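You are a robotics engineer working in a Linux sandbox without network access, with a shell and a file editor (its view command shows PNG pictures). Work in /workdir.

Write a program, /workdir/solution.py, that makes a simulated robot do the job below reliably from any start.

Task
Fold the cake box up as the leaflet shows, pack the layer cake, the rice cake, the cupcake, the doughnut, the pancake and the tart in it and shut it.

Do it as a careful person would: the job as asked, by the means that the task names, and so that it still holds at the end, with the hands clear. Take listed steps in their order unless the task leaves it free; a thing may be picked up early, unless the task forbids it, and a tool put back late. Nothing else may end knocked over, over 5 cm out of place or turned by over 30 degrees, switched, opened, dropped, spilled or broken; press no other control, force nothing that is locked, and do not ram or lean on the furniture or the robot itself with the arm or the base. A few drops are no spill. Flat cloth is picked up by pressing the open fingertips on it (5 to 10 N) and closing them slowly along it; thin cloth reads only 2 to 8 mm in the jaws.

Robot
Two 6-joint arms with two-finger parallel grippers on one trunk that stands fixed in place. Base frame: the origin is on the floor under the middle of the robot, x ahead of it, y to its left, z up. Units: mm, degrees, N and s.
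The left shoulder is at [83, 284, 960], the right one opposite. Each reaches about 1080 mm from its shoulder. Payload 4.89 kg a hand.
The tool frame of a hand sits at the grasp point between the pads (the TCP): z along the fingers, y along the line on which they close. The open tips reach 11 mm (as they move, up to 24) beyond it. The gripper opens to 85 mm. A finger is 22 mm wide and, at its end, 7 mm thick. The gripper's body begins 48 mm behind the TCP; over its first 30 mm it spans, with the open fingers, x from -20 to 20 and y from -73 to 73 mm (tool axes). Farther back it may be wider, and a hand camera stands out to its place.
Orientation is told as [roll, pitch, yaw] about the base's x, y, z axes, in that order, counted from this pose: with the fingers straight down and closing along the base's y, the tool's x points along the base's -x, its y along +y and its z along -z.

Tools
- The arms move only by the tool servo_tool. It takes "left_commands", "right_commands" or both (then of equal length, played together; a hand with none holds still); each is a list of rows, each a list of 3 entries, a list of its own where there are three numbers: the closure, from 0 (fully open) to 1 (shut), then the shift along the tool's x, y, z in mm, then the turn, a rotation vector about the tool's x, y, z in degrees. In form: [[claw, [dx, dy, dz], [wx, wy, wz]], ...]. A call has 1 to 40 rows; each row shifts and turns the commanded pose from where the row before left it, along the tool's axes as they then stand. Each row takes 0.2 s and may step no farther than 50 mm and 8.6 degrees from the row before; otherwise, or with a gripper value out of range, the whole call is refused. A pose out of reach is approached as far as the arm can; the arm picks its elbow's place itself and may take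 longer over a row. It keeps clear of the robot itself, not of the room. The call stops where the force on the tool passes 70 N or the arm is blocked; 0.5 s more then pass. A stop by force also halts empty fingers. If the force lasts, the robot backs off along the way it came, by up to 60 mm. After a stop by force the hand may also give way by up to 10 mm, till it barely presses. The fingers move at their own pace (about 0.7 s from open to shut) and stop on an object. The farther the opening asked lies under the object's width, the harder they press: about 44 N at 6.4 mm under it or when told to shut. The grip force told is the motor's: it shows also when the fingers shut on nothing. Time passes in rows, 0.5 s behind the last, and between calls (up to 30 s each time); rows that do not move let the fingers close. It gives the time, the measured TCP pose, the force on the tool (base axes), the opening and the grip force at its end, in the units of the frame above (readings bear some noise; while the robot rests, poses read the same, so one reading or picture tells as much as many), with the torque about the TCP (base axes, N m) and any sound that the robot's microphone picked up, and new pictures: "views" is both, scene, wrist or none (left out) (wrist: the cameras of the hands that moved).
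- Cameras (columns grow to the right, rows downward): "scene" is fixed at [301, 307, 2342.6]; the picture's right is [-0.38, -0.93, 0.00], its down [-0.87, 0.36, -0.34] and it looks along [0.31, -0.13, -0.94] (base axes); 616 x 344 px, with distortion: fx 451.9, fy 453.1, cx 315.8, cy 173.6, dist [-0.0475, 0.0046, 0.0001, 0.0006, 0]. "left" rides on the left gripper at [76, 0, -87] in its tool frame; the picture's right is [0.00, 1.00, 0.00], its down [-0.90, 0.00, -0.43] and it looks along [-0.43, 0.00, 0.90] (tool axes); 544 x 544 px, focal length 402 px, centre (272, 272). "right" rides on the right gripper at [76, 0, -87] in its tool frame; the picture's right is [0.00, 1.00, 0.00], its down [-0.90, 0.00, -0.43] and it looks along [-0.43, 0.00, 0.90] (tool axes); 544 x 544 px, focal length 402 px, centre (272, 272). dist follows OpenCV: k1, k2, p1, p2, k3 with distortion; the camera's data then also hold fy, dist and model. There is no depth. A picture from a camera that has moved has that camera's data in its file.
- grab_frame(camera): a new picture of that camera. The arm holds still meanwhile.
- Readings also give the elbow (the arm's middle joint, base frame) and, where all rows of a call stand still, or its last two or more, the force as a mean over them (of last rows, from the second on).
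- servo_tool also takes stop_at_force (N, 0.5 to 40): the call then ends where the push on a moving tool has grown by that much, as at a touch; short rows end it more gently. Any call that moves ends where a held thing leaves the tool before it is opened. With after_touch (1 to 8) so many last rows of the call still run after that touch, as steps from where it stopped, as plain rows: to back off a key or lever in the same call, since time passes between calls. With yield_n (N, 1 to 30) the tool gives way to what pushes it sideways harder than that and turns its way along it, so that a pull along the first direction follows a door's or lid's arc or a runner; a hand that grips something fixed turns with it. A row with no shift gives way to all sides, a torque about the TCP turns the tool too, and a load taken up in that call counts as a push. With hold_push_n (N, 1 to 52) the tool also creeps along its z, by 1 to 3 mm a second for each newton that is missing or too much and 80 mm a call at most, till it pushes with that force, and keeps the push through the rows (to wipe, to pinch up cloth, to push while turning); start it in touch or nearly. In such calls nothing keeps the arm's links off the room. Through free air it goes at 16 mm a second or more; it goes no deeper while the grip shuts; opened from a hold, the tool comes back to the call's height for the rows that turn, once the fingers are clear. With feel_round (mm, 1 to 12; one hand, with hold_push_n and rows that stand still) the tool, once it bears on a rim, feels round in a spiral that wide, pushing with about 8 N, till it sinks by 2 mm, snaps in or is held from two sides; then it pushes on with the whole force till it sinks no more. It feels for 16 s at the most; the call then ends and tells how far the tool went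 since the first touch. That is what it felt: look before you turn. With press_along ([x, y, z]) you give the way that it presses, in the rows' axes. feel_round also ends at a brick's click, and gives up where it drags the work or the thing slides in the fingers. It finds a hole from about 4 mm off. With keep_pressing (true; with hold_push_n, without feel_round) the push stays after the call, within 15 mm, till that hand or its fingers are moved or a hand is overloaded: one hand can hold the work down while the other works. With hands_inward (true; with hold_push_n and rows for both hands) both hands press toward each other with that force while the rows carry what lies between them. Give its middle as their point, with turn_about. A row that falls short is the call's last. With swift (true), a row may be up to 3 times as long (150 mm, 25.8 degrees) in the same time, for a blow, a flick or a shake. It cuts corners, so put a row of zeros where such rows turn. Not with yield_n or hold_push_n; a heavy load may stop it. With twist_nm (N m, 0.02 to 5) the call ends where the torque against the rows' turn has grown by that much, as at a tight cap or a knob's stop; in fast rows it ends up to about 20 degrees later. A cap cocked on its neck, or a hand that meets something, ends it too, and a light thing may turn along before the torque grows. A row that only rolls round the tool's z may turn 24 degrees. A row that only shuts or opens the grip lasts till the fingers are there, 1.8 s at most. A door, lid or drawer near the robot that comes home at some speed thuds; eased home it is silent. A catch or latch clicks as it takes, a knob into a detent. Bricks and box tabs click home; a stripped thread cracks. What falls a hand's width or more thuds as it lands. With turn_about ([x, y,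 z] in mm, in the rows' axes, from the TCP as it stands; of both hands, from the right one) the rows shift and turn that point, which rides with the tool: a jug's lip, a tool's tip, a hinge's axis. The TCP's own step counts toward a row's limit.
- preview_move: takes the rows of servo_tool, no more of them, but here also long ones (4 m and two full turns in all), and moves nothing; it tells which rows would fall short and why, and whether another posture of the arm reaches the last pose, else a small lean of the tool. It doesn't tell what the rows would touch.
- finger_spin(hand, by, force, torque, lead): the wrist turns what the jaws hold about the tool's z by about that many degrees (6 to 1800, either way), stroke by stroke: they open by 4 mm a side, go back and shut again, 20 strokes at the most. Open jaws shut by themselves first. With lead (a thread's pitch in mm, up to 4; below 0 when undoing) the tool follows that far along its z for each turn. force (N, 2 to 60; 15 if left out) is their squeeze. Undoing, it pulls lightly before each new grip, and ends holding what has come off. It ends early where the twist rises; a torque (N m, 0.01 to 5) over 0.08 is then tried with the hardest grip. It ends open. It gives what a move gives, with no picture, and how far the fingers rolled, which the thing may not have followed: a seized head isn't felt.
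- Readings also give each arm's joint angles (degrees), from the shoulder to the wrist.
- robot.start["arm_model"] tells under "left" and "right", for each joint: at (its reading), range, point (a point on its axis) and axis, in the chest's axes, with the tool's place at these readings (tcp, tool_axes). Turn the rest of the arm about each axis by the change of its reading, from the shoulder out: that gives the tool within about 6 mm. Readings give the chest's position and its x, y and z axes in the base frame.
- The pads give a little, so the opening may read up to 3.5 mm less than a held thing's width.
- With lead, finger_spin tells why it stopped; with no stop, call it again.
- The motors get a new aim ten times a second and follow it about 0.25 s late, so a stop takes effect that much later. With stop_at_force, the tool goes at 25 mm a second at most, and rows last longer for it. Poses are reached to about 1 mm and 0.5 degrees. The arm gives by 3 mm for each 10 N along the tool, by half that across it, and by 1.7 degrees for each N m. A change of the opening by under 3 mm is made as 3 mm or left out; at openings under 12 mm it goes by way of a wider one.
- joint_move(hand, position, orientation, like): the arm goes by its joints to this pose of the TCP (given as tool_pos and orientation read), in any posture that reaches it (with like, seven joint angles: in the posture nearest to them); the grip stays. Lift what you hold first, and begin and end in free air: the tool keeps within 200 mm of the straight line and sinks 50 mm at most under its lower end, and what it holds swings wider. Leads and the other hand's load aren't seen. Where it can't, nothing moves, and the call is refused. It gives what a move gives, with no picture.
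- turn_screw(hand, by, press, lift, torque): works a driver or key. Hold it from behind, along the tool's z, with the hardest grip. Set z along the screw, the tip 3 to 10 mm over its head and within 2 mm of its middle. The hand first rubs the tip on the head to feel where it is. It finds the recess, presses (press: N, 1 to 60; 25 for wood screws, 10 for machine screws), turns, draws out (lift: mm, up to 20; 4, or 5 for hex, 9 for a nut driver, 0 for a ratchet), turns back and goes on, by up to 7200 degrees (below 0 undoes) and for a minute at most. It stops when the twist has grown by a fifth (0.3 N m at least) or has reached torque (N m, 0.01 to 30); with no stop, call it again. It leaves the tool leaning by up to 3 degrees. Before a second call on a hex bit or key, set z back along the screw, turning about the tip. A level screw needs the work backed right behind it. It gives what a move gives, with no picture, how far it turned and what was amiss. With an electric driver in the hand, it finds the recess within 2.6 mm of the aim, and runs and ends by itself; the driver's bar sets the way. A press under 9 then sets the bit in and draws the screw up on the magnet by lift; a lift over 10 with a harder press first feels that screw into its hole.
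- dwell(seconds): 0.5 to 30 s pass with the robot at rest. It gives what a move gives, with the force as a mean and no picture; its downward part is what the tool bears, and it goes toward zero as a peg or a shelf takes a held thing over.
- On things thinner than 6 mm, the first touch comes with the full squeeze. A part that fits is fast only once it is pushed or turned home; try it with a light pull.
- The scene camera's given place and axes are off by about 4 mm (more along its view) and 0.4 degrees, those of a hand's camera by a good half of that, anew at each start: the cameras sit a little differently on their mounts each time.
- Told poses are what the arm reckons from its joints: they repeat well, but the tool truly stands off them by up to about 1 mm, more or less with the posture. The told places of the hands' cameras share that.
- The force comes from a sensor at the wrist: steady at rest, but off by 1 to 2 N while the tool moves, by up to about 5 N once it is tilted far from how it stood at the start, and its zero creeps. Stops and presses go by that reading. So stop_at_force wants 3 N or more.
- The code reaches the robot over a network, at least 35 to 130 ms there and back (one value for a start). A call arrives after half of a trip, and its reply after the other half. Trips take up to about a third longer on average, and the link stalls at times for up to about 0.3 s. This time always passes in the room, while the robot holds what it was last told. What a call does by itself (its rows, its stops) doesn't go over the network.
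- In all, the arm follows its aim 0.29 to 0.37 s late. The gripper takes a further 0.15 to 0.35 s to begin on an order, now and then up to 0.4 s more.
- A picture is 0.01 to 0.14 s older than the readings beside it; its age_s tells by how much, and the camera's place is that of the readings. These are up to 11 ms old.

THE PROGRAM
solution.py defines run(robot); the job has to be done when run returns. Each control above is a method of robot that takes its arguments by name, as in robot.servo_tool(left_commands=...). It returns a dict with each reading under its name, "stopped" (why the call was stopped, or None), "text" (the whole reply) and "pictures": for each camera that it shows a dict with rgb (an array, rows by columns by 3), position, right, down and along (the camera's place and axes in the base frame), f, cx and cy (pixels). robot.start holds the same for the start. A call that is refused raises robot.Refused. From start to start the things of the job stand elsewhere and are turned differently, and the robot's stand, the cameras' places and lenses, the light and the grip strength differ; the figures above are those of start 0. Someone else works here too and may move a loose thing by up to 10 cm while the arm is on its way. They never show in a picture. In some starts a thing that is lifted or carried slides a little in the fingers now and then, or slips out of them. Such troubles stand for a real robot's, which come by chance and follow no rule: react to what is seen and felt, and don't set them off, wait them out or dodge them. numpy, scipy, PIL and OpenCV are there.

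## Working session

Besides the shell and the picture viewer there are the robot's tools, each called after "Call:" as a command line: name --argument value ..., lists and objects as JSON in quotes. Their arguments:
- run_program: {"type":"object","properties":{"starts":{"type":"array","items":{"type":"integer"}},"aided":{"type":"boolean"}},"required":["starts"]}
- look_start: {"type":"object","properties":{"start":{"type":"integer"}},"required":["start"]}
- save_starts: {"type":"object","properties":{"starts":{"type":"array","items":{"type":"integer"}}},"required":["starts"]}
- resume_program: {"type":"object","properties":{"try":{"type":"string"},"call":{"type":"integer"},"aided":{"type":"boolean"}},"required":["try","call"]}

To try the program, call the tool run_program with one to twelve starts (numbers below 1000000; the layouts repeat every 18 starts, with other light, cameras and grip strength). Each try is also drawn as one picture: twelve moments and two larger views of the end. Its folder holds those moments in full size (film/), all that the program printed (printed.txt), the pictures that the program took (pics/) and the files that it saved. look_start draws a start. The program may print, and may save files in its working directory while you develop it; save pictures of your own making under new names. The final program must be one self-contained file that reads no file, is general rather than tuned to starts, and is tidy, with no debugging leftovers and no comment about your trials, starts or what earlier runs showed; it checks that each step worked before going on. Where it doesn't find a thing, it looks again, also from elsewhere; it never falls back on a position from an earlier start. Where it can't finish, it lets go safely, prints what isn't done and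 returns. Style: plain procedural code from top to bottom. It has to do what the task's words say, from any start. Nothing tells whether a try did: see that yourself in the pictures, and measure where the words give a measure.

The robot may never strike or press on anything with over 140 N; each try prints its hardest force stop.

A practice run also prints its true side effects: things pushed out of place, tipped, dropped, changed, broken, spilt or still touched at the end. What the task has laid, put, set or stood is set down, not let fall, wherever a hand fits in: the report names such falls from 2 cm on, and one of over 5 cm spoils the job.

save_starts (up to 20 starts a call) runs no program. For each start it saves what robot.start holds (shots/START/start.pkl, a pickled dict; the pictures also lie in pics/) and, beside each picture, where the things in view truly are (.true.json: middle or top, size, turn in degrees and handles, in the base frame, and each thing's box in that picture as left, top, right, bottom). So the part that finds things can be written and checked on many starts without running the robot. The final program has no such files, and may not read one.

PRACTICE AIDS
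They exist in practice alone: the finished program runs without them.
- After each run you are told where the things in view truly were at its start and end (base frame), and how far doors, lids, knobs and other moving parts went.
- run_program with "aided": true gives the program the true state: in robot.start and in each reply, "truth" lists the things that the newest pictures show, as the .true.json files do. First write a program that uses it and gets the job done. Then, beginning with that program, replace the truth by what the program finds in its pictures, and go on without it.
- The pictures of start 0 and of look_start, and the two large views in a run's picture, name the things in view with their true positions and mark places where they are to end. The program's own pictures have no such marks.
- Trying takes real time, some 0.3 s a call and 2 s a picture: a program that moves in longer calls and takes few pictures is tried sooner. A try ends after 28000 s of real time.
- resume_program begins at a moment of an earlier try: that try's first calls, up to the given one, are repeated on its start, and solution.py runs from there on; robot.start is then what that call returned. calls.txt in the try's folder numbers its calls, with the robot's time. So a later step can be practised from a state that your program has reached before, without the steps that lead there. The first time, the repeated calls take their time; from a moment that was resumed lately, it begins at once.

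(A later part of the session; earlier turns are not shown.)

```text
truly, at the start (base frame, mm): cake box middle [763.0, 57.0, 741.0], turned -159.0 degrees; layer cake middle [757.0, 322.0, 765.0], turned 11.0 degrees; cake box inside top [764.0, 56.0, 743.0], turned -159.0 degrees; rice cake middle [911.0, -385.0, 765.0], turned 157.0 degrees; cupcake middle [755.0, 407.0, 767.0], turned -1.0 degrees; doughnut middle [864.0, -457.0, 760.0], turned 145.0 degrees; pancake middle [752.0, 493.0, 761.0], turned 14.0 degrees; tart middle [818.0, -528.0, 761.0], turned 160.0 degrees; leaf board middle [755.0, 407.0, 745.0], turned 4.0 degrees; cake box inner wall middle [706.0, 207.0, 741.0], turned to 0.0 degrees (shut 90.0, open 0.0); cake box wall top middle [716.0, 182.0, 741.0], turned to -0.0 degrees (shut 90.0, open 0.0); cake box front wall middle [725.0, 156.0, 741.0], turned to -0.0 degrees (shut 90.0, open 0.0); cake box left front ear middle [837.0, 200.0, 741.0], turned to -0.0 degrees (shut 90.0, open 0.0); cake box right front ear middle [612.0, 114.0, 741.0], turned to -0.0 degrees (shut 90.0, open 0.0); cake box right lid wing middle [735.0, -178.0, 741.0], turned to 0.0 degrees (shut 90.0, open 0.0); cake box right back ear middle [688.0, -84.0, 741.0], turned to 0.0 degrees (shut 90.0, open 0.0)
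truly, at the end (base frame, mm): cake box middle [763.0, 57.0, 741.0], turned -159.0 degrees; layer cake middle [760.0, 293.0, 765.0], turned 15.0 degrees; cake box inside top [764.0, 56.0, 743.0], turned -159.0 degrees; rice cake middle [910.0, -386.0, 765.0], turned 156.0 degrees; cupcake middle [757.0, 408.0, 767.0], turned -1.0 degrees; doughnut middle [864.0, -457.0, 760.0], turned 145.0 degrees; pancake middle [756.0, 466.0, 761.0], turned 18.0 degrees; tart middle [818.0, -528.0, 761.0], turned 160.0 degrees; leaf board middle [757.0, 408.0, 745.0], turned 4.0 degrees; leaf board middle [864.0, -457.0, 745.0], turned 150.0 degrees; cake box lid flap middle [871.0, -225.0, 741.0], turned to 0.0 degrees (shut 90.0, open 0.0); cake box lid middle [837.0, -136.0, 741.0], turned to 0.0 degrees (shut 90.0, open 0.0); cake box right lid wing middle [735.0, -178.0, 741.0], turned to 0.0 degrees (shut 90.0, open 0.0); cake box inner wall middle [706.0, 207.0, 741.0], turned to 0.0 degrees (shut 90.0, open 0.0); cake box left lid wing middle [941.0, -99.0, 741.0], turned to 0.0 degrees (shut 90.0, open 0.0); cake box left front ear middle [837.0, 200.0, 741.0], turned to -0.0 degrees (shut 90.0, open 0.0)
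truly, parts that move: cake box inner wall turns from 90 (shut) to 0 (open) degrees: 0 at the start, 0 to 0 on the way, 0 at the end; cake box wall top turns from 90 (shut) to 0 (open) degrees: -0 at the start, -0 to -0 on the way, -0 at the end; cake box front wall turns from 90 (shut) to 0 (open) degrees: -0 at the start, -0 to -0 on the way, -0 at the end; cake box left front ear turns from 90 (shut) to 0 (open) degrees: -0 at the start, -0 to -0 on the way, -0 at the end; cake box right front ear turns from 90 (shut) to 0 (open) degrees: -0 at the start, -0 to -0 on the way, -0 at the end; cake box right lid wing turns from 90 (shut) to 0 (open) degrees: 0 at the start, 0 to 0 on the way, 0 at the end; cake box right back ear turns from 90 (shut) to 0 (open) degrees: 0 at the start, 0 to 0 on the way, 0 at the end; cake box left side turns from 90 (shut) to 0 (open) degrees: 0 at the start, 0 to 0 on the way, 0 at the end
layer long 96 DENT 31 3.3:0.08 3.3:0.04 4.1:0.06 4.1:0.06
rice wide 14 DENT 1 2.5:0.70
panca long 92 DENT 23 3.0:0.08 3.0:0.08 4.1:0.08 4.9:0.08

start 9: the program ran to its end; ended at 1659 s after 918 calls; force stops 0; side effects: none; picture: runs/069_start9/film.png
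truly, at the start (base frame, mm): cake box middle [801.0, 7.0, 741.0], turned 158.0 degrees; layer cake middle [928.0, 481.0, 765.0], turned 126.0 degrees; cake box inside top [800.0, 5.0, 743.0], turned 158.0 degrees; rice cake middle [860.0, -359.0, 765.0], turned 149.0 degrees; cupcake middle [851.0, 443.0, 767.0], turned 114.0 degrees; doughnut middle [804.0, -424.0, 760.0], turned 137.0 degrees; pancake middle [775.0, 405.0, 761.0], turned 129.0 degrees; tart middle [748.0, -488.0, 761.0], turned 152.0 degrees; cake box right lid wing middle [620.0, -146.0, 741.0], turned to 0.0 degrees (shut 90.0, open 0.0); cake box right back ear middle [650.0, -46.0, 741.0], turned to 0.0 degrees (shut 90.0, open 0.0); cake box lid flap middle [689.0, -274.0, 741.0], turned to 0.0 degrees (shut 90.0, open 0.0); cake box lid middle [724.0, -185.0, 741.0], turned to 0.0 degrees (shut 90.0, open 0.0); cake box back wall middle [761.0, -91.0, 741.0], turned to -0.0 degrees (shut 90.0, open 0.0); cake box right side middle [689.0, 52.0, 741.0], turned to 0.0 degrees (shut 90.0, open 0.0); cake box left lid wing middle [826.0, -228.0, 741.0], turned to 0.0 degrees (shut 90.0, open 0.0)
truly, at the end (base frame, mm): cake box middle [801.0, 7.0, 741.0], turned 158.0 degrees; layer cake middle [937.0, 485.0, 765.0], turned 124.0 degrees; cake box inside top [800.0, 5.0, 743.0], turned 158.0 degrees; rice cake middle [871.0, -332.0, 765.0], turned 142.0 degrees; cupcake middle [853.0, 442.0, 767.0], turned 114.0 degrees; doughnut middle [804.0, -423.0, 760.0], turned 137.0 degrees; pancake middle [797.0, 421.0, 761.0], turned 136.0 degrees; tart middle [748.0, -488.0, 761.0], turned 152.0 degrees; leaf board middle [854.0, 442.0, 745.0], turned 120.0 degrees; leaf board middle [804.0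, -423.0, 745.0], turned 142.0 degrees; cake box left lid wing middle [826.0, -228.0, 741.0], turned to 0.0 degrees (shut 90.0, open 0.0); cake box lid flap middle [689.0, -274.0, 741.0], turned to 0.0 degrees (shut 90.0, open 0.0); cake box lid middle [724.0, -185.0, 741.0], turned to 0.0 degrees (shut 90.0, open 0.0); cake box left back ear middle [874.0, -135.0, 741.0], turned to 0.0 degrees (shut 90.0, open 0.0); cake box right front ear middle [729.0, 151.0, 741.0], turned to -0.0 degrees (shut 90.0, open 0.0); cake box inner wall middle [860.0, 156.0, 741.0], turned to 0.0 degrees (shut 90.0, open 0.0)
truly, parts that move: cake box right lid wing turns from 90 (shut) to 0 (open) degrees: 0 at the start, 0 to 0 on the way, 0 at the end; cake box right back ear turns from 90 (shut) to 0 (open) degrees: 0 at the start, 0 to 0 on the way, 0 at the end; cake box lid flap turns from 90 (shut) to 0 (open) degrees: 0 at the start, 0 to 0 on the way, 0 at the end; cake box lid turns from 90 (shut) to 0 (open) degrees: 0 at the start, 0 to 0 on the way, 0 at the end; cake box back wall turns from 90 (shut) to 0 (open) degrees: -0 at the start, -0 to -0 on the way, -0 at the end; cake box right side turns from 90 (shut) to 0 (open) degrees: 0 at the start, 0 to 0 on the way, 0 at the end; cake box left lid wing turns from 90 (shut) to 0 (open) degrees: 0 at the start, 0 to 0 on the way, 0 at the end; cake box inner wall turns from 90 (shut) to 0 (open) degrees: 0 at the start, 0 to 0 on the way, 0 at the end
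layer long 110 - 46 0.2:0.34
rice long 110 - 41 1.7:0.08
panca long 89 DENT 35 2.7:0.04 3.7:0.10 3.7:0.08 4.4:0.06

start 11: the program ran to its end; ended at 905 s after 506 calls; force stops 0; side effects: none; picture: runs/069_start11/film.png
truly, at the start (base frame, mm): cake box middle [819.0, -74.0, 741.0], turned 5.0 degrees; layer cake middle [748.0, 389.0, 765.0], turned -114.0 degrees; cake box inside top [819.0, -72.0, 743.0], turned 5.0 degrees; rice cake middle [804.0, -566.0, 765.0], turned 22.0 degrees; cupcake middle [819.0, 342.0, 767.0], turned -126.0 degrees; doughnut middle [786.0, -483.0, 760.0], turned 10.0 degrees; pancake middle [889.0, 294.0, 761.0], turned -111.0 degrees; tart middle [768.0, -400.0, 761.0], turned 25.0 degrees; cake box left lid wing middle [692.0, 126.0, 741.0], turned to 0.0 degrees (shut 90.0, open 0.0); cake box lid flap middle [794.0, 227.0, 741.0], turned to 0.0 degrees (shut 90.0, open 0.0); cake box lid middle [802.0, 132.0, 741.0], turned to 0.0 degrees (shut 90.0, open 0.0); cake box left back ear middle [690.0, 21.0, 741.0], turned to 0.0 degrees (shut 90.0, open 0.0); cake box left front ear middle [708.0, -191.0, 741.0], turned to -0.0 degrees (shut 90.0, open 0.0); leaf board middle [819.0, 342.0, 745.0], turned -121.0 degrees; cake box inner wall middle [832.0, -233.0, 741.0], turned to 0.0 degrees (shut 90.0, open 0.0); cake box wall top middle [830.0, -207.0, 741.0], turned to -0.0 degrees (shut 90.0, open 0.0)
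truly, at the end (base frame, mm): cake box middle [819.0, -74.0, 742.0], turned 5.0 degrees; layer cake middle [776.0, 380.0, 765.0], turned -120.0 degrees; cake box inside top [819.0, -72.0, 743.0], turned 5.0 degrees; rice cake middle [803.0, -566.0, 765.0], turned 23.0 degrees; cupcake middle [818.0, 342.0, 767.0], turned -126.0 degrees; doughnut middle [786.0, -483.0, 760.0], turned 10.0 degrees; pancake middle [888.0, 294.0, 761.0], turned -112.0 degrees; tart middle [768.0, -400.0, 761.0], turned 25.0 degrees; leaf board middle [786.0, -483.0, 745.0], turned 15.0 degrees; leaf board middle [818.0, 342.0, 745.0], turned -121.0 degrees; cake box lid flap middle [794.0, 227.0, 741.0], turned to 0.0 degrees (shut 90.0, open 0.0); cake box right lid wing middle [912.0, 144.0, 741.0], turned to 0.0 degrees (shut 90.0, open 0.0); cake box lid middle [802.0, 132.0, 741.0], turned to 0.0 degrees (shut 90.0, open 0.0); cake box right back ear middle [930.0, 41.0, 741.0], turned to -0.0 degrees (shut 90.0, open 0.0); cake box left lid wing middle [692.0, 126.0, 741.0], turned to 0.0 degrees (shut 90.0, open 0.0); market basket middle [1150.0, 420.0, 795.0], turned -95.0 degrees
truly, parts that move: cake box left lid wing turns from 90 (shut) to 0 (open) degrees: 0 at the start, 0 to 0 on the way, 0 at the end; cake box lid flap turns from 90 (shut) to 0 (open) degrees: 0 at the start, 0 to 0 on the way, 0 at the end; cake box lid turns from 90 (shut) to 0 (open) degrees: 0 at the start, 0 to 0 on the way, 0 at the end; cake box left back ear turns from 90 (shut) to 0 (open) degrees: 0 at the start, 0 to 0 on the way, -0 at the end; cake box left front ear turns from 90 (shut) to 0 (open) degrees: -0 at the start, -0 to -0 on the way, -0 at the end; cake box inner wall turns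 from 90 (shut) to 0 (open) degrees: 0 at the start, 0 to 0 on the way, 0 at the end; cake box wall top turns from 90 (shut) to 0 (open) degrees: -0 at the start, -0 to -0 on the way, 0 at the end; cake box right lid wing turns from 90 (shut) to 0 (open) degrees: 0 at the start, 0 to 0 on the way, 0 at the end
layer long 97 DENT 13 2.4:0.04 3.5:0.08 3.5:0.08 4.4:0.06
rice long 42 DENT 1 2.0:1.12
panca wide 27 DENT 1 2.1:0.06 2.7:0.76

start 12: the program ran to its end; ended at 679 s after 366 calls; force stops 0; side effects: none; picture: runs/069_start12/film.png
truly, at the start (base frame, mm): cake box middle [768.0, 37.0, 741.0], turned -179.0 degrees; layer cake middle [779.0, 330.0, 765.0], turned -80.0 degrees; cake box inside top [769.0, 36.0, 743.0], turned -179.0 degrees; rice cake middle [744.0, -498.0, 765.0], turned -107.0 degrees; cupcake middle [864.0, 330.0, 767.0], turned -92.0 degrees; doughnut middle [820.0, -536.0, 760.0], turned -119.0 degrees; pancake middle [950.0, 330.0, 761.0], turned -77.0 degrees; tart middle [897.0, -573.0, 761.0], turned -104.0 degrees; cake box right front ear middle [645.0, 142.0, 741.0], turned to -0.0 degrees (shut 90.0, open 0.0); cake box wall top middle [765.0, 171.0, 741.0], turned to -0.0 degrees (shut 90.0, open 0.0); cake box front wall middle [766.0, 143.0, 741.0], turned to -0.0 degrees (shut 90.0, open 0.0); cake box inner wall middle [765.0, 197.0, 741.0], turned to 0.0 degrees (shut 90.0, open 0.0); cake box right side middle [648.0, 35.0, 741.0], turned to 0.0 degrees (shut 90.0, open 0.0); cake box lid flap middle [776.0, -265.0, 741.0], turned to 0.0 degrees (shut 90.0, open 0.0); cake box right back ear middle [651.0, -71.0, 741.0], turned to 0.0 degrees (shut 90.0, open 0.0); cake box left front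 ear middle [886.0, 148.0, 741.0], turned to -0.0 degrees (shut 90.0, open 0.0)
truly, at the end (base frame, mm): cake box middle [768.0, 37.0, 741.0], turned -179.0 degrees; layer cake middle [780.0, 330.0, 765.0], turned -80.0 degrees; rice cake middle [747.0, -497.0, 765.0], turned -108.0 degrees; cupcake middle [864.0, 330.0, 767.0], turned -92.0 degrees; doughnut middle [820.0, -536.0, 760.0], turned -119.0 degrees; pancake middle [920.0, 342.0, 761.0], turned -75.0 degrees; tart middle [897.0, -573.0, 761.0], turned -104.0 degrees; leaf board middle [864.0, 330.0, 745.0], turned -87.0 degrees; leaf board middle [820.0, -536.0, 745.0], turned -114.0 degrees; market basket middle [1150.0, 370.0, 795.0], turned -95.0 degrees; cake box left front ear middle [886.0, 148.0, 741.0], turned to -0.0 degrees (shut 90.0, open 0.0); cake box inner wall middle [765.0, 197.0, 741.0], turned to 0.0 degrees (shut 90.0, open 0.0); cake box lid flap middle [776.0, -265.0, 741.0], turned to 0.0 degrees (shut 90.0, open 0.0); cake box wall top middle [765.0, 171.0, 741.0], turned to -0.0 degrees (shut 90.0, open 0.0); cake box front wall middle [766.0, 143.0, 741.0], turned to -0.0 degrees (shut 90.0, open 0.0); cake box lid middle [773.0, -169.0, 741.0], turned to 0.0 degrees (shut 90.0, open 0.0)
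truly, parts that move: cake box right front ear turns from 90 (shut) to 0 (open) degrees: -0 at the start, -0 to -0 on the way, -0 at the end; cake box wall top turns from 90 (shut) to 0 (open) degrees: -0 at the start, -0 to -0 on the way, -0 at the end; cake box front wall turns from 90 (shut) to 0 (open) degrees: -0 at the start, -0 to -0 on the way, -0 at the end; cake box inner wall turns from 90 (shut) to 0 (open) degrees: 0 at the start, 0 to 0 on the way, 0 at the end; cake box right side turns from 90 (shut) to 0 (open) degrees: 0 at the start, 0 to 0 on the way, 0 at the end; cake box lid flap turns from 90 (shut) to 0 (open) degrees: 0 at the start, 0 to 0 on the way, 0 at the end; cake box right back ear turns from 90 (shut) to 0 (open) degrees: 0 at the start, 0 to 0 on the way, 0 at the end; cake box left front ear turns from 90 (shut) to 0 (open) degrees: -0 at the start, -0 to -0 on the way, -0 at the end
layer long 110 - 3 1.1:0.94
rice long 17 DENT 1 1.9:1.02
panca long 5 DENT 0 2.9:0.04 2.9:0.28 3.6:0.28 4.7:0.14

start 14: the program ran to its end; ended at 1094 s after 555 calls; force stops 0; side effects: none; picture: runs/069_start14/film.png
truly, at the start (base frame, mm): cake box middle [818.0, 131.0, 741.0], turned 170.0 degrees; layer cake middle [751.0, 419.0, 765.0], turned -31.0 degrees; cake box inside top [818.0, 129.0, 743.0], turned 170.0 degrees; rice cake middle [829.0, -448.0, 765.0], turned -17.0 degrees; cupcake middle [807.0, 483.0, 767.0], turned -43.0 degrees; doughnut middle [867.0, -372.0, 760.0], turned -29.0 degrees; pancake middle [862.0, 548.0, 761.0], turned -28.0 degrees; tart middle [905.0, -295.0, 761.0], turned -14.0 degrees; cake box right front ear middle [718.0, 257.0, 741.0], turned to -0.0 degrees (shut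 90.0, open 0.0); cake box inner wall middle [845.0, 288.0, 741.0], turned to 0.0 degrees (shut 90.0, open 0.0); leaf board middle [807.0, 483.0, 745.0], turned -38.0 degrees; cake box wall top middle [841.0, 262.0, 741.0], turned to -0.0 degrees (shut 90.0, open 0.0); cake box front wall middle [836.0, 235.0, 741.0], turned to -0.0 degrees (shut 90.0, open 0.0); cake box right side middle [699.0, 151.0, 741.0], turned to 0.0 degrees (shut 90.0, open 0.0); cake box right back ear middle [682.0, 47.0, 741.0], turned to 0.0 degrees (shut 90.0, open 0.0); cake box left front ear middle [955.0, 216.0, 741.0], turned to -0.0 degrees (shut 90.0, open 0.0)
truly, at the end (base frame, mm): cake box middle [818.0, 131.0, 741.0], turned 170.0 degrees; layer cake middle [754.0, 418.0, 765.0], turned -32.0 degrees; cake box inside top [818.0, 129.0, 743.0], turned 170.0 degrees; rice cake middle [819.0, -446.0, 765.0], turned -16.0 degrees; cupcake middle [811.0, 482.0, 767.0], turned -44.0 degrees; doughnut middle [867.0, -372.0, 760.0], turned -29.0 degrees; pancake middle [867.0, 557.0, 761.0], turned -28.0 degrees; tart middle [905.0, -295.0, 761.0], turned -14.0 degrees; leaf board middle [811.0, 482.0, 745.0], turned -39.0 degrees; leaf board middle [867.0, -372.0, 745.0], turned -24.0 degrees; cake box inner wall middle [845.0, 288.0, 741.0], turned to 0.0 degrees (shut 90.0, open 0.0); market basket middle [1150.0, 520.0, 795.0], turned -95.0 degrees; cake box wall top middle [841.0, 262.0, 741.0], turned to -0.0 degrees (shut 90.0, open 0.0); cake box lid flap middle [768.0, -167.0, 741.0], turned to 0.0 degrees (shut 90.0, open 0.0); cake box front wall middle [836.0, 235.0, 741.0], turned to -0.0 degrees (shut 90.0, open 0.0); cake box right front ear middle [718.0, 257.0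, 741.0], turned to -0.0 degrees (shut 90.0, open 0.0)
truly, parts that move: cake box right front ear turns from 90 (shut) to 0 (open) degrees: -0 at the start, -0 to -0 on the way, -0 at the end; cake box inner wall turns from 90 (shut) to 0 (open) degrees: 0 at the start, 0 to 0 on the way, 0 at the end; cake box wall top turns from 90 (shut) to 0 (open) degrees: -0 at the start, -0 to -0 on the way, -0 at the end; cake box front wall turns from 90 (shut) to 0 (open) degrees: -0 at the start, -0 to -0 on the way, -0 at the end; cake box right side turns from 90 (shut) to 0 (open) degrees: 0 at the start, 0 to 0 on the way, 0 at the end; cake box right back ear turns from 90 (shut) to 0 (open) degrees: 0 at the start, 0 to 0 on the way, 0 at the end; cake box left front ear turns from 90 (shut) to 0 (open) degrees: -0 at the start, -0 to -0 on the way, -0 at the end; cake box left side turns from 90 (shut) to 0 (open) degrees: 0 at the start, 0 to 0 on the way, 0 at the end
layer wide 8 DENT 1 2.3:1.12
rice wide 110 - 1 1.4:0.06
panca long 110 - 16 2.7:1.04

start 17: the program ran to its end; ended at 1235 s after 675 calls; force stops 0; side effects: none; picture: runs/069_start17/film.png
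truly, at the start (base frame, mm): cake box middle [831.0, 92.0, 741.0], turned 176.0 degrees; layer cake middle [880.0, 560.0, 765.0], turned 138.0 degrees; cake box inside top [831.0, 90.0, 743.0], turned 176.0 degrees; rice cake middle [865.0, -367.0, 765.0], turned -167.0 degrees; cupcake middle [813.0, 508.0, 767.0], turned 126.0 degrees; doughnut middle [869.0, -452.0, 760.0], turned -179.0 degrees; pancake middle [746.0, 455.0, 761.0], turned 141.0 degrees; tart middle [874.0, -537.0, 761.0], turned -164.0 degrees; cake box right front ear middle [719.0, 208.0, 741.0], turned to -0.0 degrees (shut 90.0, open 0.0); cake box lid flap middle [808.0, -209.0, 741.0], turned to 0.0 degrees (shut 90.0, open 0.0); cake box right lid wing middle [705.0, -108.0, 741.0], turned to 0.0 degrees (shut 90.0, open 0.0); cake box right side middle [711.0, 101.0, 741.0], turned to 0.0 degrees (shut 90.0, open 0.0); cake box inner wall middle [843.0, 251.0, 741.0], turned to 0.0 degrees (shut 90.0, open 0.0); cake box wall top middle [841.0, 225.0, 741.0], turned to -0.0 degrees (shut 90.0, open 0.0); cake box front wall middle [839.0, 197.0, 741.0], turned to -0.0 degrees (shut 90.0, open 0.0); cake box lid middle [815.0, -114.0, 741.0], turned to 0.0 degrees (shut 90.0, open 0.0)
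truly, at the end (base frame, mm): cake box middle [831.0, 92.0, 741.0], turned 176.0 degrees; layer cake middle [901.0, 580.0, 765.0], turned 143.0 degrees; cake box inside top [831.0, 90.0, 743.0], turned 176.0 degrees; rice cake middle [872.0, -366.0, 765.0], turned -166.0 degrees; cupcake middle [813.0, 508.0, 767.0], turned 126.0 degrees; doughnut middle [869.0, -452.0, 760.0], turned -179.0 degrees; pancake middle [745.0, 454.0, 761.0], turned 140.0 degrees; tart middle [874.0, -537.0, 761.0], turned -164.0 degrees; leaf board middle [869.0, -452.0, 745.0], turned -174.0 degrees; leaf board middle [813.0, 508.0, 745.0], turned 131.0 degrees; cake box lid flap middle [808.0, -209.0, 741.0], turned to 0.0 degrees (shut 90.0, open 0.0); cake box inner wall middle [843.0, 251.0, 741.0], turned to 0.0 degrees (shut 90.0, open 0.0); cake box right front ear middle [719.0, 208.0, 741.0], turned to -0.0 degrees (shut 90.0, open 0.0); cake box left lid wing middle [925.0, -125.0, 741.0], turned to 0.0 degrees (shut 90.0, open 0.0); cake box wall top middle [841.0, 225.0, 741.0], turned to -0.0 degrees (shut 90.0, open 0.0); cake box lid middle [815.0, -114.0, 741.0], turned to 0.0 degrees (shut 90.0, open 0.0)
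truly, parts that move: cake box right front ear turns from 90 (shut) to 0 (open) degrees: -0 at the start, -0 to -0 on the way, -0 at the end; cake box lid flap turns from 90 (shut) to 0 (open) degrees: 0 at the start, 0 to 0 on the way, 0 at the end; cake box right lid wing turns from 90 (shut) to 0 (open) degrees: 0 at the start, 0 to 0 on the way, 0 at the end; cake box right side turns from 90 (shut) to 0 (open) degrees: 0 at the start, 0 to 0 on the way, 0 at the end; cake box inner wall turns from 90 (shut) to 0 (open) degrees: 0 at the start, 0 to 0 on the way, 0 at the end; cake box wall top turns from 90 (shut) to 0 (open) degrees: -0 at the start, -0 to -0 on the way, -0 at the end; cake box front wall turns from 90 (shut) to 0 (open) degrees: -0 at the start, -0 to -0 on the way, -0 at the end; cake box lid turns from 90 (shut) to 0 (open) degrees: 0 at the start, 0 to 0 on the way, 0 at the end
layer long 105 DENT 40 2.4:0.08 3.5:0.12 3.5:0.08 4.5:0.02
rice wide 110 - 4 1.1:0.40
panca wide 10 DENT 1 2.4:0.64
```

```bash
cd /workdir && cp good065/solution.py solution.py
```

```text
(no output)
```

```bash
cd /workdir && cmp solution.py good065/solution.py && wc -l solution.py && ls runs | tail -40 && ls runs/065_start103 runs/065_start103/pics runs/065_start103/film | head -150
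```

```text
1137 solution.py
063_start78
063_start86
063_start87
063_start88
063_start89
063_start90
063_start91
063_start92
063_start93
063_start94
063_start95
063_start96
064_start78
065_start100
065_start101
065_start102
065_start103
065_start104
065_start105
065_start106
065_start107
065_start108
065_start109
065_start110
065_start111
066_start102
067_start102
068_start102
069_start0
069_start1
069_start11
069_start12
069_start14
069_start17
069_start2
069_start4
069_start5
069_start6
069_start7
069_start9
runs/065_start103:
calls.txt
film
film.png
pics
printed.txt
solution.py

runs/065_start103/film:
00_0s.png
01_38s.png
02_63s.png
03_110s.png
04_147s.png
05_208s.png
06_263s.png
07_371s.png
08_470s.png
09_648s.png
10_757s.png
11_850s.png

runs/065_start103/pics:
000_left.json
000_left.png
000_right.json
000_right.png
000_scene.json
000_scene.png
002_right.json
002_right.png
003_left.json
003_left.png
007_left.json
007_left.png
008_right.json
008_right.png
011_left.json
011_left.png
012_right.json
012_right.png
014_left.json
014_left.png
015_right.json
015_right.png
023_left.json
023_left.png
024_right.json
024_right.png
027_left.json
027_left.png
028_right.json
028_right.png
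037_left.json
037_left.png
038_right.json
038_right.png
041_left.json
041_left.png
042_right.json
042_right.png
047_left.json
047_left.png
097_left.json
097_left.png
098_right.json
098_right.png
103_right.json
103_right.png
120_left.json
120_left.png
121_right.json
121_right.png
126_left.json
126_left.png
163_left.json
163_left.png
164_right.json
164_right.png
169_right.json
169_right.png
190_right.json
190_right.png
194_left.json
194_left.png
195_right.json
195_right.png
200_right.json
200_right.png
238_left.json
238_left.png
239_right.json
239_right.png
245_left.json
245_left.png
246_right.json
246_right.png
248_left.json
248_left.png
249_right.json
249_right.png
251_left.json
251_left.png
252_right.json
252_right.png
254_left.json
254_left.png
255_right.json
255_right.png
257_left.json
257_left.png
258_right.json
258_right.png
262_left.json
262_left.png
264_left.json
264_left.png
279_left.json
279_left.png
281_left.json
281_left.png
282_right.json
282_right.png
285_right.json
285_right.png
287_right.json
287_right.png
305_right.json
305_right.png
307_left.json
307_left.png
308_right.json
308_right.png
311_left.json
311_left.png
314_left.json
314_left.png
317_left.json
317_left.png
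319_left.json
319_left.png
341_left.json
341_left.png
343_left.json
343_left.png
344_right.json
344_right.png
347_right.json
347_right.png
349_right.json
```

```bash
cd /workdir && sed -n 1,420p solution.py
```

```text
"""Folds the cake box, packs the six cakes and shuts the lid.

All work is done in a frame that is mirrored in y where needed, so that the lid lies toward +y.
Hand 'F' works at the box's front end and hand 'L' at its lid end.  The box frame has its origin
on the table under the middle of the base, with y toward the lid.  Units are mm, degrees and N.
"""
import re

import cv2
import numpy as np
from scipy.ndimage import distance_transform_edt, map_coordinates
from scipy.optimize import least_squares
from scipy.spatial.transform import Rotation

X, Y, Z = np.eye(3)
DOWN = np.diag([-1.0, 1.0, -1.0])
END = {'F': -1, 'L': 1}
OPEN = 85.0
TABLE = 740.0  # height of the table top
HOVER = 160.0  # height of the fingertips while the camera looks at a cake, clear of the hand's shadow
CARRY = 78.0   # their height while they carry it
SQUASH = 1.6   # how much they squeeze it at first; a hard grip would leave a dent
CAMERA = np.array([76.0, 0, -87])

# The right half of the flat blank's outline, from the front end to the lid end.
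OUTLINE = [(0, -183), (36, -183), (37, -186), (69, -186), (70, -183), (92.4, -183), (95, -139), (133.5, -139),
           (143.5, -120), (143.5, -80), (144.8, -78), (144.8, 78), (143, 80), (143, 115), (133, 134.4), (96, 134.4),
           (111, 146), (123, 163), (132, 183), (132, 261.5), (92, 277), (87.6, 283), (75.8, 323), (0, 323)]

# Length, width and height of each cake, and how high above its foot the fingertips grip it.
CAKES = {'layer cake': (44, 34, 31, 12), 'rice cake': (44, 34, 31, 12), 'cupcake': (42, 42, 35, 8),
         'doughnut': (46.3, 46.3, 20, 2.5), 'pancake': (52, 30, 23, 2.5), 'tart': (44, 44, 22, 5)}
# The patch of its own colour that a cake shows from above: length, width, height and the width of its hole.
PATCHES = {'layer cake': (44, 34, 30, 0), 'rice cake': (44, 34, 30, 0), 'cupcake': (38, 38, 24, 0),
           'doughnut': (46, 46, 15, 14), 'pancake': (52, 29, 15, 0), 'tart': (44, 44, 15, 28)}
# Colours against the table's, in shade and in glare, on a log scale: red over green, blue over green, brightness.
COLOURS = {'table': [(0.03, -0.03, -0.3), (-0.04, 0.05, 0.15)], 'card': [(-0.2, 0.25, -0.2), (-0.31, 0.38, 0.8)],
           'leaf': [(-0.68, -0.42, -0.3), (-0.52, -0.1, 0.12)], 'layer cake': [(0.82, 0.63, -0.75), (0.18, 0.48, 0.25)],
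           'rice cake': [(-0.83, -0.52, 0), (-0.54, 0.02, 0.58)], 'cupcake': [(0.06, 0.92, -0.3), (0, 0.76, 0.22)],
           'doughnut': [(0.12, -0.2, -0.15), (0.03, -0.16, 0.28)], 'pancake': [(-0.64, -0.5, 0.15), (-0.54, -0.32, 0.6)],
           'tart': [(-0.03, -0.56, 0.1), (-0.15, -0.47, 0.48)]}

state = {'robot': None, 'side': 1, 'edge': 0.0, 'box': None, 'pinned': None, 'carrying': None, 'packed': [], 'heard': ''}
pose, aim, force, gap, asked, squeeze, table_colour = {}, {}, {}, {}, {}, {}, {}
mount = {'left': np.zeros(6), 'right': np.zeros(6)}


class Stuck(Exception):
    """A step did not work, and trying again did not help."""


# ---------------------------------------------------------------- geometry

def sin(a):
    return np.sin(np.radians(a))


def cos(a):
    return np.cos(np.radians(a))


def turn(axis, angle):
    return Rotation.from_rotvec(np.asarray(axis, float) * angle, degrees=True).as_matrix()


def placed(points, box):
    """Points of the box frame in the work frame."""
    return np.asarray(points, float) @ turn(Z, box[2]).T + [box[0], box[1], TABLE]


def in_box(point):
    return turn(Z, -state['box'][2]) @ (point - placed((0, 0, 0), state['box']))


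def tip_length(opening):
    return np.interp(opening, [0, 10, 21, 32, 42.5, 53, 64.4, 75, 85.3],
                     [23.7, 24.1, 24.1, 23.5, 22.4, 20.5, 17.9, 14.8, 11.0])


def at(tip, axes, opening, box=None):
    """The waypoint that puts the middle of the fingertips at a point of the box frame."""
    box = state['box'] if box is None else box
    return placed(tip - axes[:, 2] * tip_length(opening), box), turn(Z, box[2]) @ axes, opening


def here(hand, shift=(0, 0, 0), opening=None):
    return aim[hand][0] + shift, aim[hand][1], asked[hand] if opening is None else opening


def leaning(hand, lean, spin=0, ahead=0):
    """Tool axes with the wrist leaning toward the hand's own end, and back toward the robot."""
    return turn(Y, -ahead) @ turn(X, -END[hand] * lean) @ turn(Z, -END[hand] * spin) @ DOWN


def lowest(axes):
    """From the middle of the shut fingertips to their lowest point."""
    return -np.sign(axes[2, 0].round(3)) * 11 * axes[:, 0] - np.sign(axes[2, 1].round(3)) * 7 * axes[:, 1]


def tip_of(hand):
    point, axes = pose[hand]
    return in_box(point + axes[:, 2] * tip_length(asked[hand]))


def force_on(hand):
    return turn(Z, -state['box'][2]) @ force[hand]


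def in_reach(hand, waypoint):
    point, axes, _ = waypoint
    return np.linalg.norm(point - 242 * axes[:, 2] - [60, END[hand] * 420, 960]) < 905


def first_in_reach(hand, waypoints):
    return next((waypoint for waypoint in waypoints if in_reach(hand, waypoint)), waypoints[-1])


# ---------------------------------------------------------------- moving

def arm(hand):
    return 'right' if (hand == 'F') == (state['side'] > 0) else 'left'


def note(reply):
    mirror = np.array([1.0, state['side'], 1.0])
    for hand in 'FL':
        name = arm(hand)
        if name + '_tool_pos' in reply:
            axes = Rotation.from_euler('xyz', reply[name + '_orientation'], degrees=True).as_matrix() @ DOWN
            pose[hand] = (mirror * reply[name + '_tool_pos'], mirror[:, None] * axes * mirror)
            force[hand] = mirror * reply[name + '_wrist_force']
            gap[hand] = reply[name + '_opening']
            squeeze[hand] = reply[name + '_gripper_force']
    if state['pinned'] and force[state['pinned'][0]][2] > 15:
        hand, offset = state['pinned']
        state['box'] = np.append(pose[hand][0][:2] + offset, state['box'][2])
    state['heard'] += ' '.join(line for line in reply['text'].split('\n') if line.startswith('heard'))
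    return reply


def take_stock(reply):
    note(reply)
    for hand in 'FL':
        aim[hand], asked[hand] = pose[hand], min(gap[hand], OPEN)


def wait(seconds):
    note(state['robot'].dwell(seconds=seconds))


def holding(hand, grip=0.2):
    """A light grip hardly stands out from the noise of the grip force, so readings are summed till the case is plain."""
    excess = squeeze[hand] - grip
    for reading in range(12):
        if not -0.8 < excess < 0.5:
            break
        wait(0.5)
        excess += squeeze[hand] - grip
    return excess > 0


def rows_of(start, waypoints, step):
    """Servo rows through the waypoints, each with the number of the waypoint it leads to."""
    (p0, a0), side, rows = start, state['side'], []
    for number, (p1, a1, opening) in enumerate(waypoints):
        w = Rotation.from_matrix(a0.T @ a1).as_rotvec(degrees=True)
        n = int(max(1, np.ceil(np.linalg.norm(p1 - p0) / step), np.ceil(np.linalg.norm(w) / 8)))
        for i in range(n):
            shift = (a0 @ turn(w, i / n)).T @ (p1 - p0) / n
            closure = float(np.clip(1 - opening / 85.3, 0, 1))
            rows.append(([closure, (shift * [1, side, 1]).tolist(), (w / n * [side, 1, side]).tolist()], number))
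        p0, a0 = p1, a1
    return rows


def move(ways, step=40, resumes=20, **options):
    """Leads each hand through its waypoints.  True if they got to the end."""
    rows = {hand: rows_of(aim[hand], way, step) for hand, way in ways.items()}
    count = max(map(len, rows.values()))
    for hand, way in ways.items():
        rows[hand] += [([rows[hand][-1][0][0], [0, 0, 0], [0, 0, 0]], len(way) - 1)] * (count - len(rows[hand]))
        asked[hand] = way[-1][2]
    for first in range(0, count, 40):
        commands = {arm(hand) + '_commands': [row for row, _ in rows[hand][first:first + 40]] for hand in ways}
        reply = note(state['robot'].servo_tool(**commands, views='none', **options))
        if reply['stopped'] or 'out of reach' in reply['text']:
            for hand in ways:
                aim[hand] = pose[hand]
            stop = re.search(r'stopped in row (\d+) \((\w+) hand\): (.*)', reply['text'])
            if not (stop and resumes and may_go_on(ways, *stop.groups()[1:])):
                return False
            row = first + int(stop.group(1)) - 1
            return move({hand: way[rows[hand][row][1]:] for hand, way in ways.items()}, step, resumes - 1, **options)
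    for hand, way in ways.items():
        aim[hand] = way[-1][:2]
        if 'hold_push_n' in options:
            aim[hand] = (pose[hand][0] - force[hand] / 2.7, aim[hand][1])
        elif np.linalg.norm(force[hand]) < 2 and np.linalg.norm(aim[hand][0] - pose[hand][0]) > 1.5:
            aim[hand] = pose[hand]
    return True


def may_go_on(hands, stopped_arm, reason):
    """After a stop: a cake may only have stirred in the fingers, or a jolt may have eased the hand that pins the box."""
    if 'left the tool' in reason:
        return not state['carrying'] or holding(state['carrying'])
    holder = state['pinned'] and state['pinned'][0]
    if not holder or holder in hands or arm(holder) != stopped_arm:
        return False
    spot, aim[holder] = here(holder), pose[holder]
    return bear_down(holder, spot)


def go(hand, *waypoints, step=40):
    """A move that has to get through."""
    if not move({hand: waypoints}, step):
        raise Stuck('the %s hand was held up on its way' % arm(hand))


def touch(hand, waypoint, step=3, push=4):
    """Creeps toward the waypoint.  True if the hand met something."""
    return not move({hand: [waypoint]}, step, stop_at_force=push)


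def bear_down(hand, waypoint):
    """Feels for the card at the waypoint and presses it onto the table.  The press lasts while the other hand works."""
    touch(hand, waypoint, step=5)
    if tip_of(hand)[2] > 16:
        return False
    down = (aim[hand][1].T @ -Z * [1, state['side'], 1]).tolist()
    move({hand: [here(hand)] * 6}, hold_push_n=40, keep_pressing=True, press_along=down)
    return force[hand][2] > 25


# ---------------------------------------------------------------- seeing

def look(hand):
    """A picture of the hand's camera, with the camera's place and axes in the work frame."""
    name = arm(hand)
    return as_view(note(state['robot'].grab_frame(camera=name))['pictures'][name], name, gap[hand])


def as_view(picture, name, opening):
    mirror = np.array([1.0, state['side'], 1.0])
    rows, columns = np.indices(picture['rgb'].shape[:2])
    fingers = (rows > picture['cy'] + 44) & (np.abs(columns - picture['cx']) > 1.5 * opening - 15)
    return {'arm': name, 'rgb': cv2.GaussianBlur(picture['rgb'].astype(np.float32), (0, 0), 0.7),
            'clear': (~fingers).astype(np.float32), 'position': mirror * picture['position'], 'f': picture['f'],
            'axes': mirror[:, None] * np.column_stack([picture[k] for k in ('right', 'down', 'along')]),
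            'centre': np.array([picture['cx'], picture['cy']]) - 0.5}


def camera_of(view, error=None):
    """The camera's place and axes, corrected for how it sits on its mount."""
    error = mount[view['arm']] if error is None else error
    return view['position'] + view['axes'] @ error[:3], view['axes'] @ turn(error[3:], 1)


def pixels_of(view, points):
    position, axes = camera_of(view)
    local = (points - position) @ axes
    return view['centre'] + view['f'] * local[..., :2] / np.maximum(local[..., 2:], 1)


def points_of(view, pixels, height, error=None):
    """Where the rays through the pixels come down to the height."""
    position, axes = camera_of(view, error)
    rays = np.concatenate([(pixels - view['centre']) / view['f'], np.ones_like(pixels[..., :1])], -1) @ axes.T
    return position + rays * ((height - position[2]) / rays[..., 2])[..., None]


def colours_at(view, points):
    """The colours at a grid of points, and which of the points are in sight."""
    pixels = pixels_of(view, points).astype(np.float32)
    return (cv2.remap(view['rgb'], pixels, None, cv2.INTER_LINEAR),
            cv2.remap(view['clear'], pixels, None, cv2.INTER_LINEAR) > 0.99)


def grid(xs, ys, height):
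    x, y = np.meshgrid(xs, ys, indexing='ij')
    return np.stack([x, y, np.full_like(x, height)], -1)


def whole(half):
    return half + [(-x, y) for x, y in half[::-1]]


def edges_along(corners, height=3.0):
    """Points and outward normals along a line of corners that runs anticlockwise round the card."""
    points, normals = [], []
    for a, b in zip(np.array(corners[:-1], float), np.array(corners[1:], float)):
        length = np.linalg.norm(b - a)
        for distance in np.arange(5, length - 4.9, 4):
            points.append([*(a + (b - a) * distance / length), height])
            normals.append([(b - a)[1] / length, (a - b)[0] / length, 0])
    return np.array(points), np.array(normals)


def find_edges(view, edges, box, width):
    """Searches across the expected edges for the step from white card to what lies beside it."""
    points, normals = edges
    offsets = np.arange(-width - 2, width + 2.1, 0.5)
    lines = placed(points[:, None] + offsets[:, None] * normals[:, None], box)
    colours, clear = colours_at(view, lines)
    blue = colours[..., 2]
    drop = (blue[:, :-6] - blue[:, 6:]) / (blue[:, :-6] + 20)
    slope = np.maximum(blue[:, :-1] - blue[:, 1:], 0) ** 2 + 1e-6
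    near = np.abs(np.arange(slope.shape[1]) - (drop.argmax(1)[:, None] + 2.5)) <= 4
    found = (slope * near * (offsets[:-1] + 0.25)).sum(1) / (slope * near).sum(1)
    good = clear.all(1) & (drop.max(1) > 0.2)
    return good, pixels_of(view, placed(points + found[:, None] * normals, box))[good], clear.all(1)


def fit_box(views, edges, box, widths=(10, 5, 3), calibrate=False):
    """Fits the box's place, and the cameras' mounts if asked, to the edges.  Also gives the share that fits."""
    points, normals = edges
    arms = sorted({view['arm'] for view in views}) if calibrate else []
    values = np.concatenate([box, *[mount[name] for name in arms]])
    stiffness = np.concatenate([[0.05] * 3, *[[0.5] * 3 + [4] * 3 for _ in arms]])
    usual = np.concatenate([box, np.zeros(6 * len(arms))])

    def misses(values):
        errors, parts = dict(zip(arms, values[3:].reshape(-1, 6))), []
        for view, (good, pixels, _) in zip(views, found):
            expected = placed(points[good], values[:3])
            seen = points_of(view, pixels, expected[:, 2], errors.get(view['arm']))
            parts.append(((seen - expected) * (normals[good] @ turn(Z, values[2]).T)).sum(1))
        return np.concatenate(parts)

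    for width in widths:
        found = [find_edges(view, edges, values[:3], width) for view in views]
        for scale in (width, width / 3, width / 6):
            weights = 1 / np.hypot(1, misses(values) / scale) ** 2
            values = least_squares(lambda v: np.append(weights * misses(v), stiffness * (v - usual)),
                                   values, x_scale='jac').x
        mount.update(zip(arms, values[3:].reshape(-1, 6)))
    in_sight = max(sum(clear.sum() for _, _, clear in found), 0.75 * len(points) if len(views) > 1 else 40)
    return values[:3], (np.abs(misses(values)) < 1.2).sum() / in_sight


def spot_box(views, stage, yaws):
    """The rough place of the box, by matching its shape from above against what is white on the table."""
    tray = [(0, -83), (98, -83), (98, 80)]
    lid = [corner for corner in OUTLINE if corner[1] > 140]
    half = {'flat': OUTLINE, 'walled': [(0, -183), (96, -183), (98, 80)] + lid, 'lid': tray + lid, 'locked': tray + lid,
            'tray': tray + [(94, 250), (0, 250)]}[stage]
    xs, ys = np.arange(400, 1200, 4.0), np.arange(-700, 700, 4.0)
    ground = grid(xs, ys, TABLE)
    white, seen = np.zeros(ground.shape[:2], np.float32), np.zeros(ground.shape[:2], np.float32)
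    for view in views:
        colours, clear = colours_at(view, ground)
        red, blue = colours[..., 0], colours[..., 2]
        low, high = np.percentile(blue[clear & (red > np.median(red[clear]))], [10, 97])
        white += clear * np.clip(6 * ((blue - low) / (high - low) - 0.55), -1, 1)
        seen += clear
    white *= (xs[:, None] > state['edge']) / np.maximum(seen, 1)
    best = (-np.inf, None)
    for yaw in yaws:
        shape = np.zeros((181, 181), np.uint8)
        corners = np.array(whole(half)) @ turn(Z, yaw)[:2, :2].T / 4 + 90
        cv2.fillPoly(shape, [(corners[:, ::-1] * 16).round().astype(np.int32)], 1, shift=4)
        inner = cv2.erode(shape, np.ones((9, 9)))
        template = 2.0 * shape - cv2.dilate(shape, np.ones((9, 9))) - 0.7 * inner
        score = cv2.filter2D(white, -1, template.astype(np.float32), borderType=cv2.BORDER_CONSTANT)
        i, j = np.unravel_index(score.argmax(), score.shape)
        if score[i, j] > best[0]:
            best = (score[i, j], np.array([xs[i], ys[j], yaw]))
    return best[1]


def edges_of(stage):
    """The edges of the box that stand out against the table at a stage of the folding."""
    flat = edges_along(whole(OUTLINE))
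    if stage == 'flat':
        return flat
    rim = [edges_along([(97, -75), (97, 75)], 49.7), edges_along([(-95.3, 75), (-95.3, -75)], 49.7),
           edges_along([(-90, -83.5), (90, -83.5)], 51)]
    front, lid = ([part[keep] for part in flat] for keep in (flat[0][:, 1] < -141, flat[0][:, 1] > 150))
    parts = {'walled': [front, lid], 'lid': [lid], 'locked': [lid, rim[2]], 'tray': rim}[stage]
    return np.vstack([part[0] for part in parts]), np.vstack([part[1] for part in parts])


def viewpoint(hand, y, height, spin=0):
    """The waypoint from which the camera has a spot on the box's middle line in the middle of its clear field."""
    axes, box = turn(Z, spin) @ DOWN, state['box']
    offset = height * (Z + 0.235 * axes[:, 0]) - axes @ CAMERA
    tilts = [turn(Y, -ahead) for ahead in (0, 4, 8, 12, 16)]
    return first_in_reach(hand, [(placed(y * Y + tilt @ offset, box), turn(Z, box[2]) @ tilt @ axes, OPEN)
                                 for tilt in tilts])


def look_over_box(stage, height=390, spin=0):
    ends = {'F': -50 if stage == 'tray' else -90, 'L': 210}
    move({hand: [viewpoint(hand, ends[hand], height, spin)] * 2 for hand in 'FL'})
    return [look(hand) for hand in 'FL']


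def locate(stage):
    """Measures where the box is, searching the whole table if it is not where it was."""
    edges, last = edges_of(stage), state['box']
    shift = lambda box: np.abs(box - state['box']).max()
    for height in (390, 450, 350, 500, 420):
        views = look_over_box(stage, height)
        fits = [fit_box(views, edges, state['box'])]
        if fits[0][1] < 0.8:
            rough = spot_box(views, stage, range(-45, 46, 3))
            fits += [fit_box(views, edges, start + [0, y, 0], (14, 6, 3))
                     for start in (fits[0][0], rough) for y in (-20, 0, 20)]
        box, share = max(fits, key=lambda fit: fit[1] - 0.1 * (shift(fit[0]) > 30))
        settled = share >= 0.5 and shift(box) < 30
        state['box'] = box if share >= 0.5 else last
        if settled:
            return dict(zip('FL', views))
    raise Stuck('the box was not found')


def learn_table_colour(views):
    """Notes for each camera how the table looks beside the blank; all other colours are told against it."""
    points, normals = edges_of('flat')
    beside = placed(points + 18 * normals, state['box'])
```

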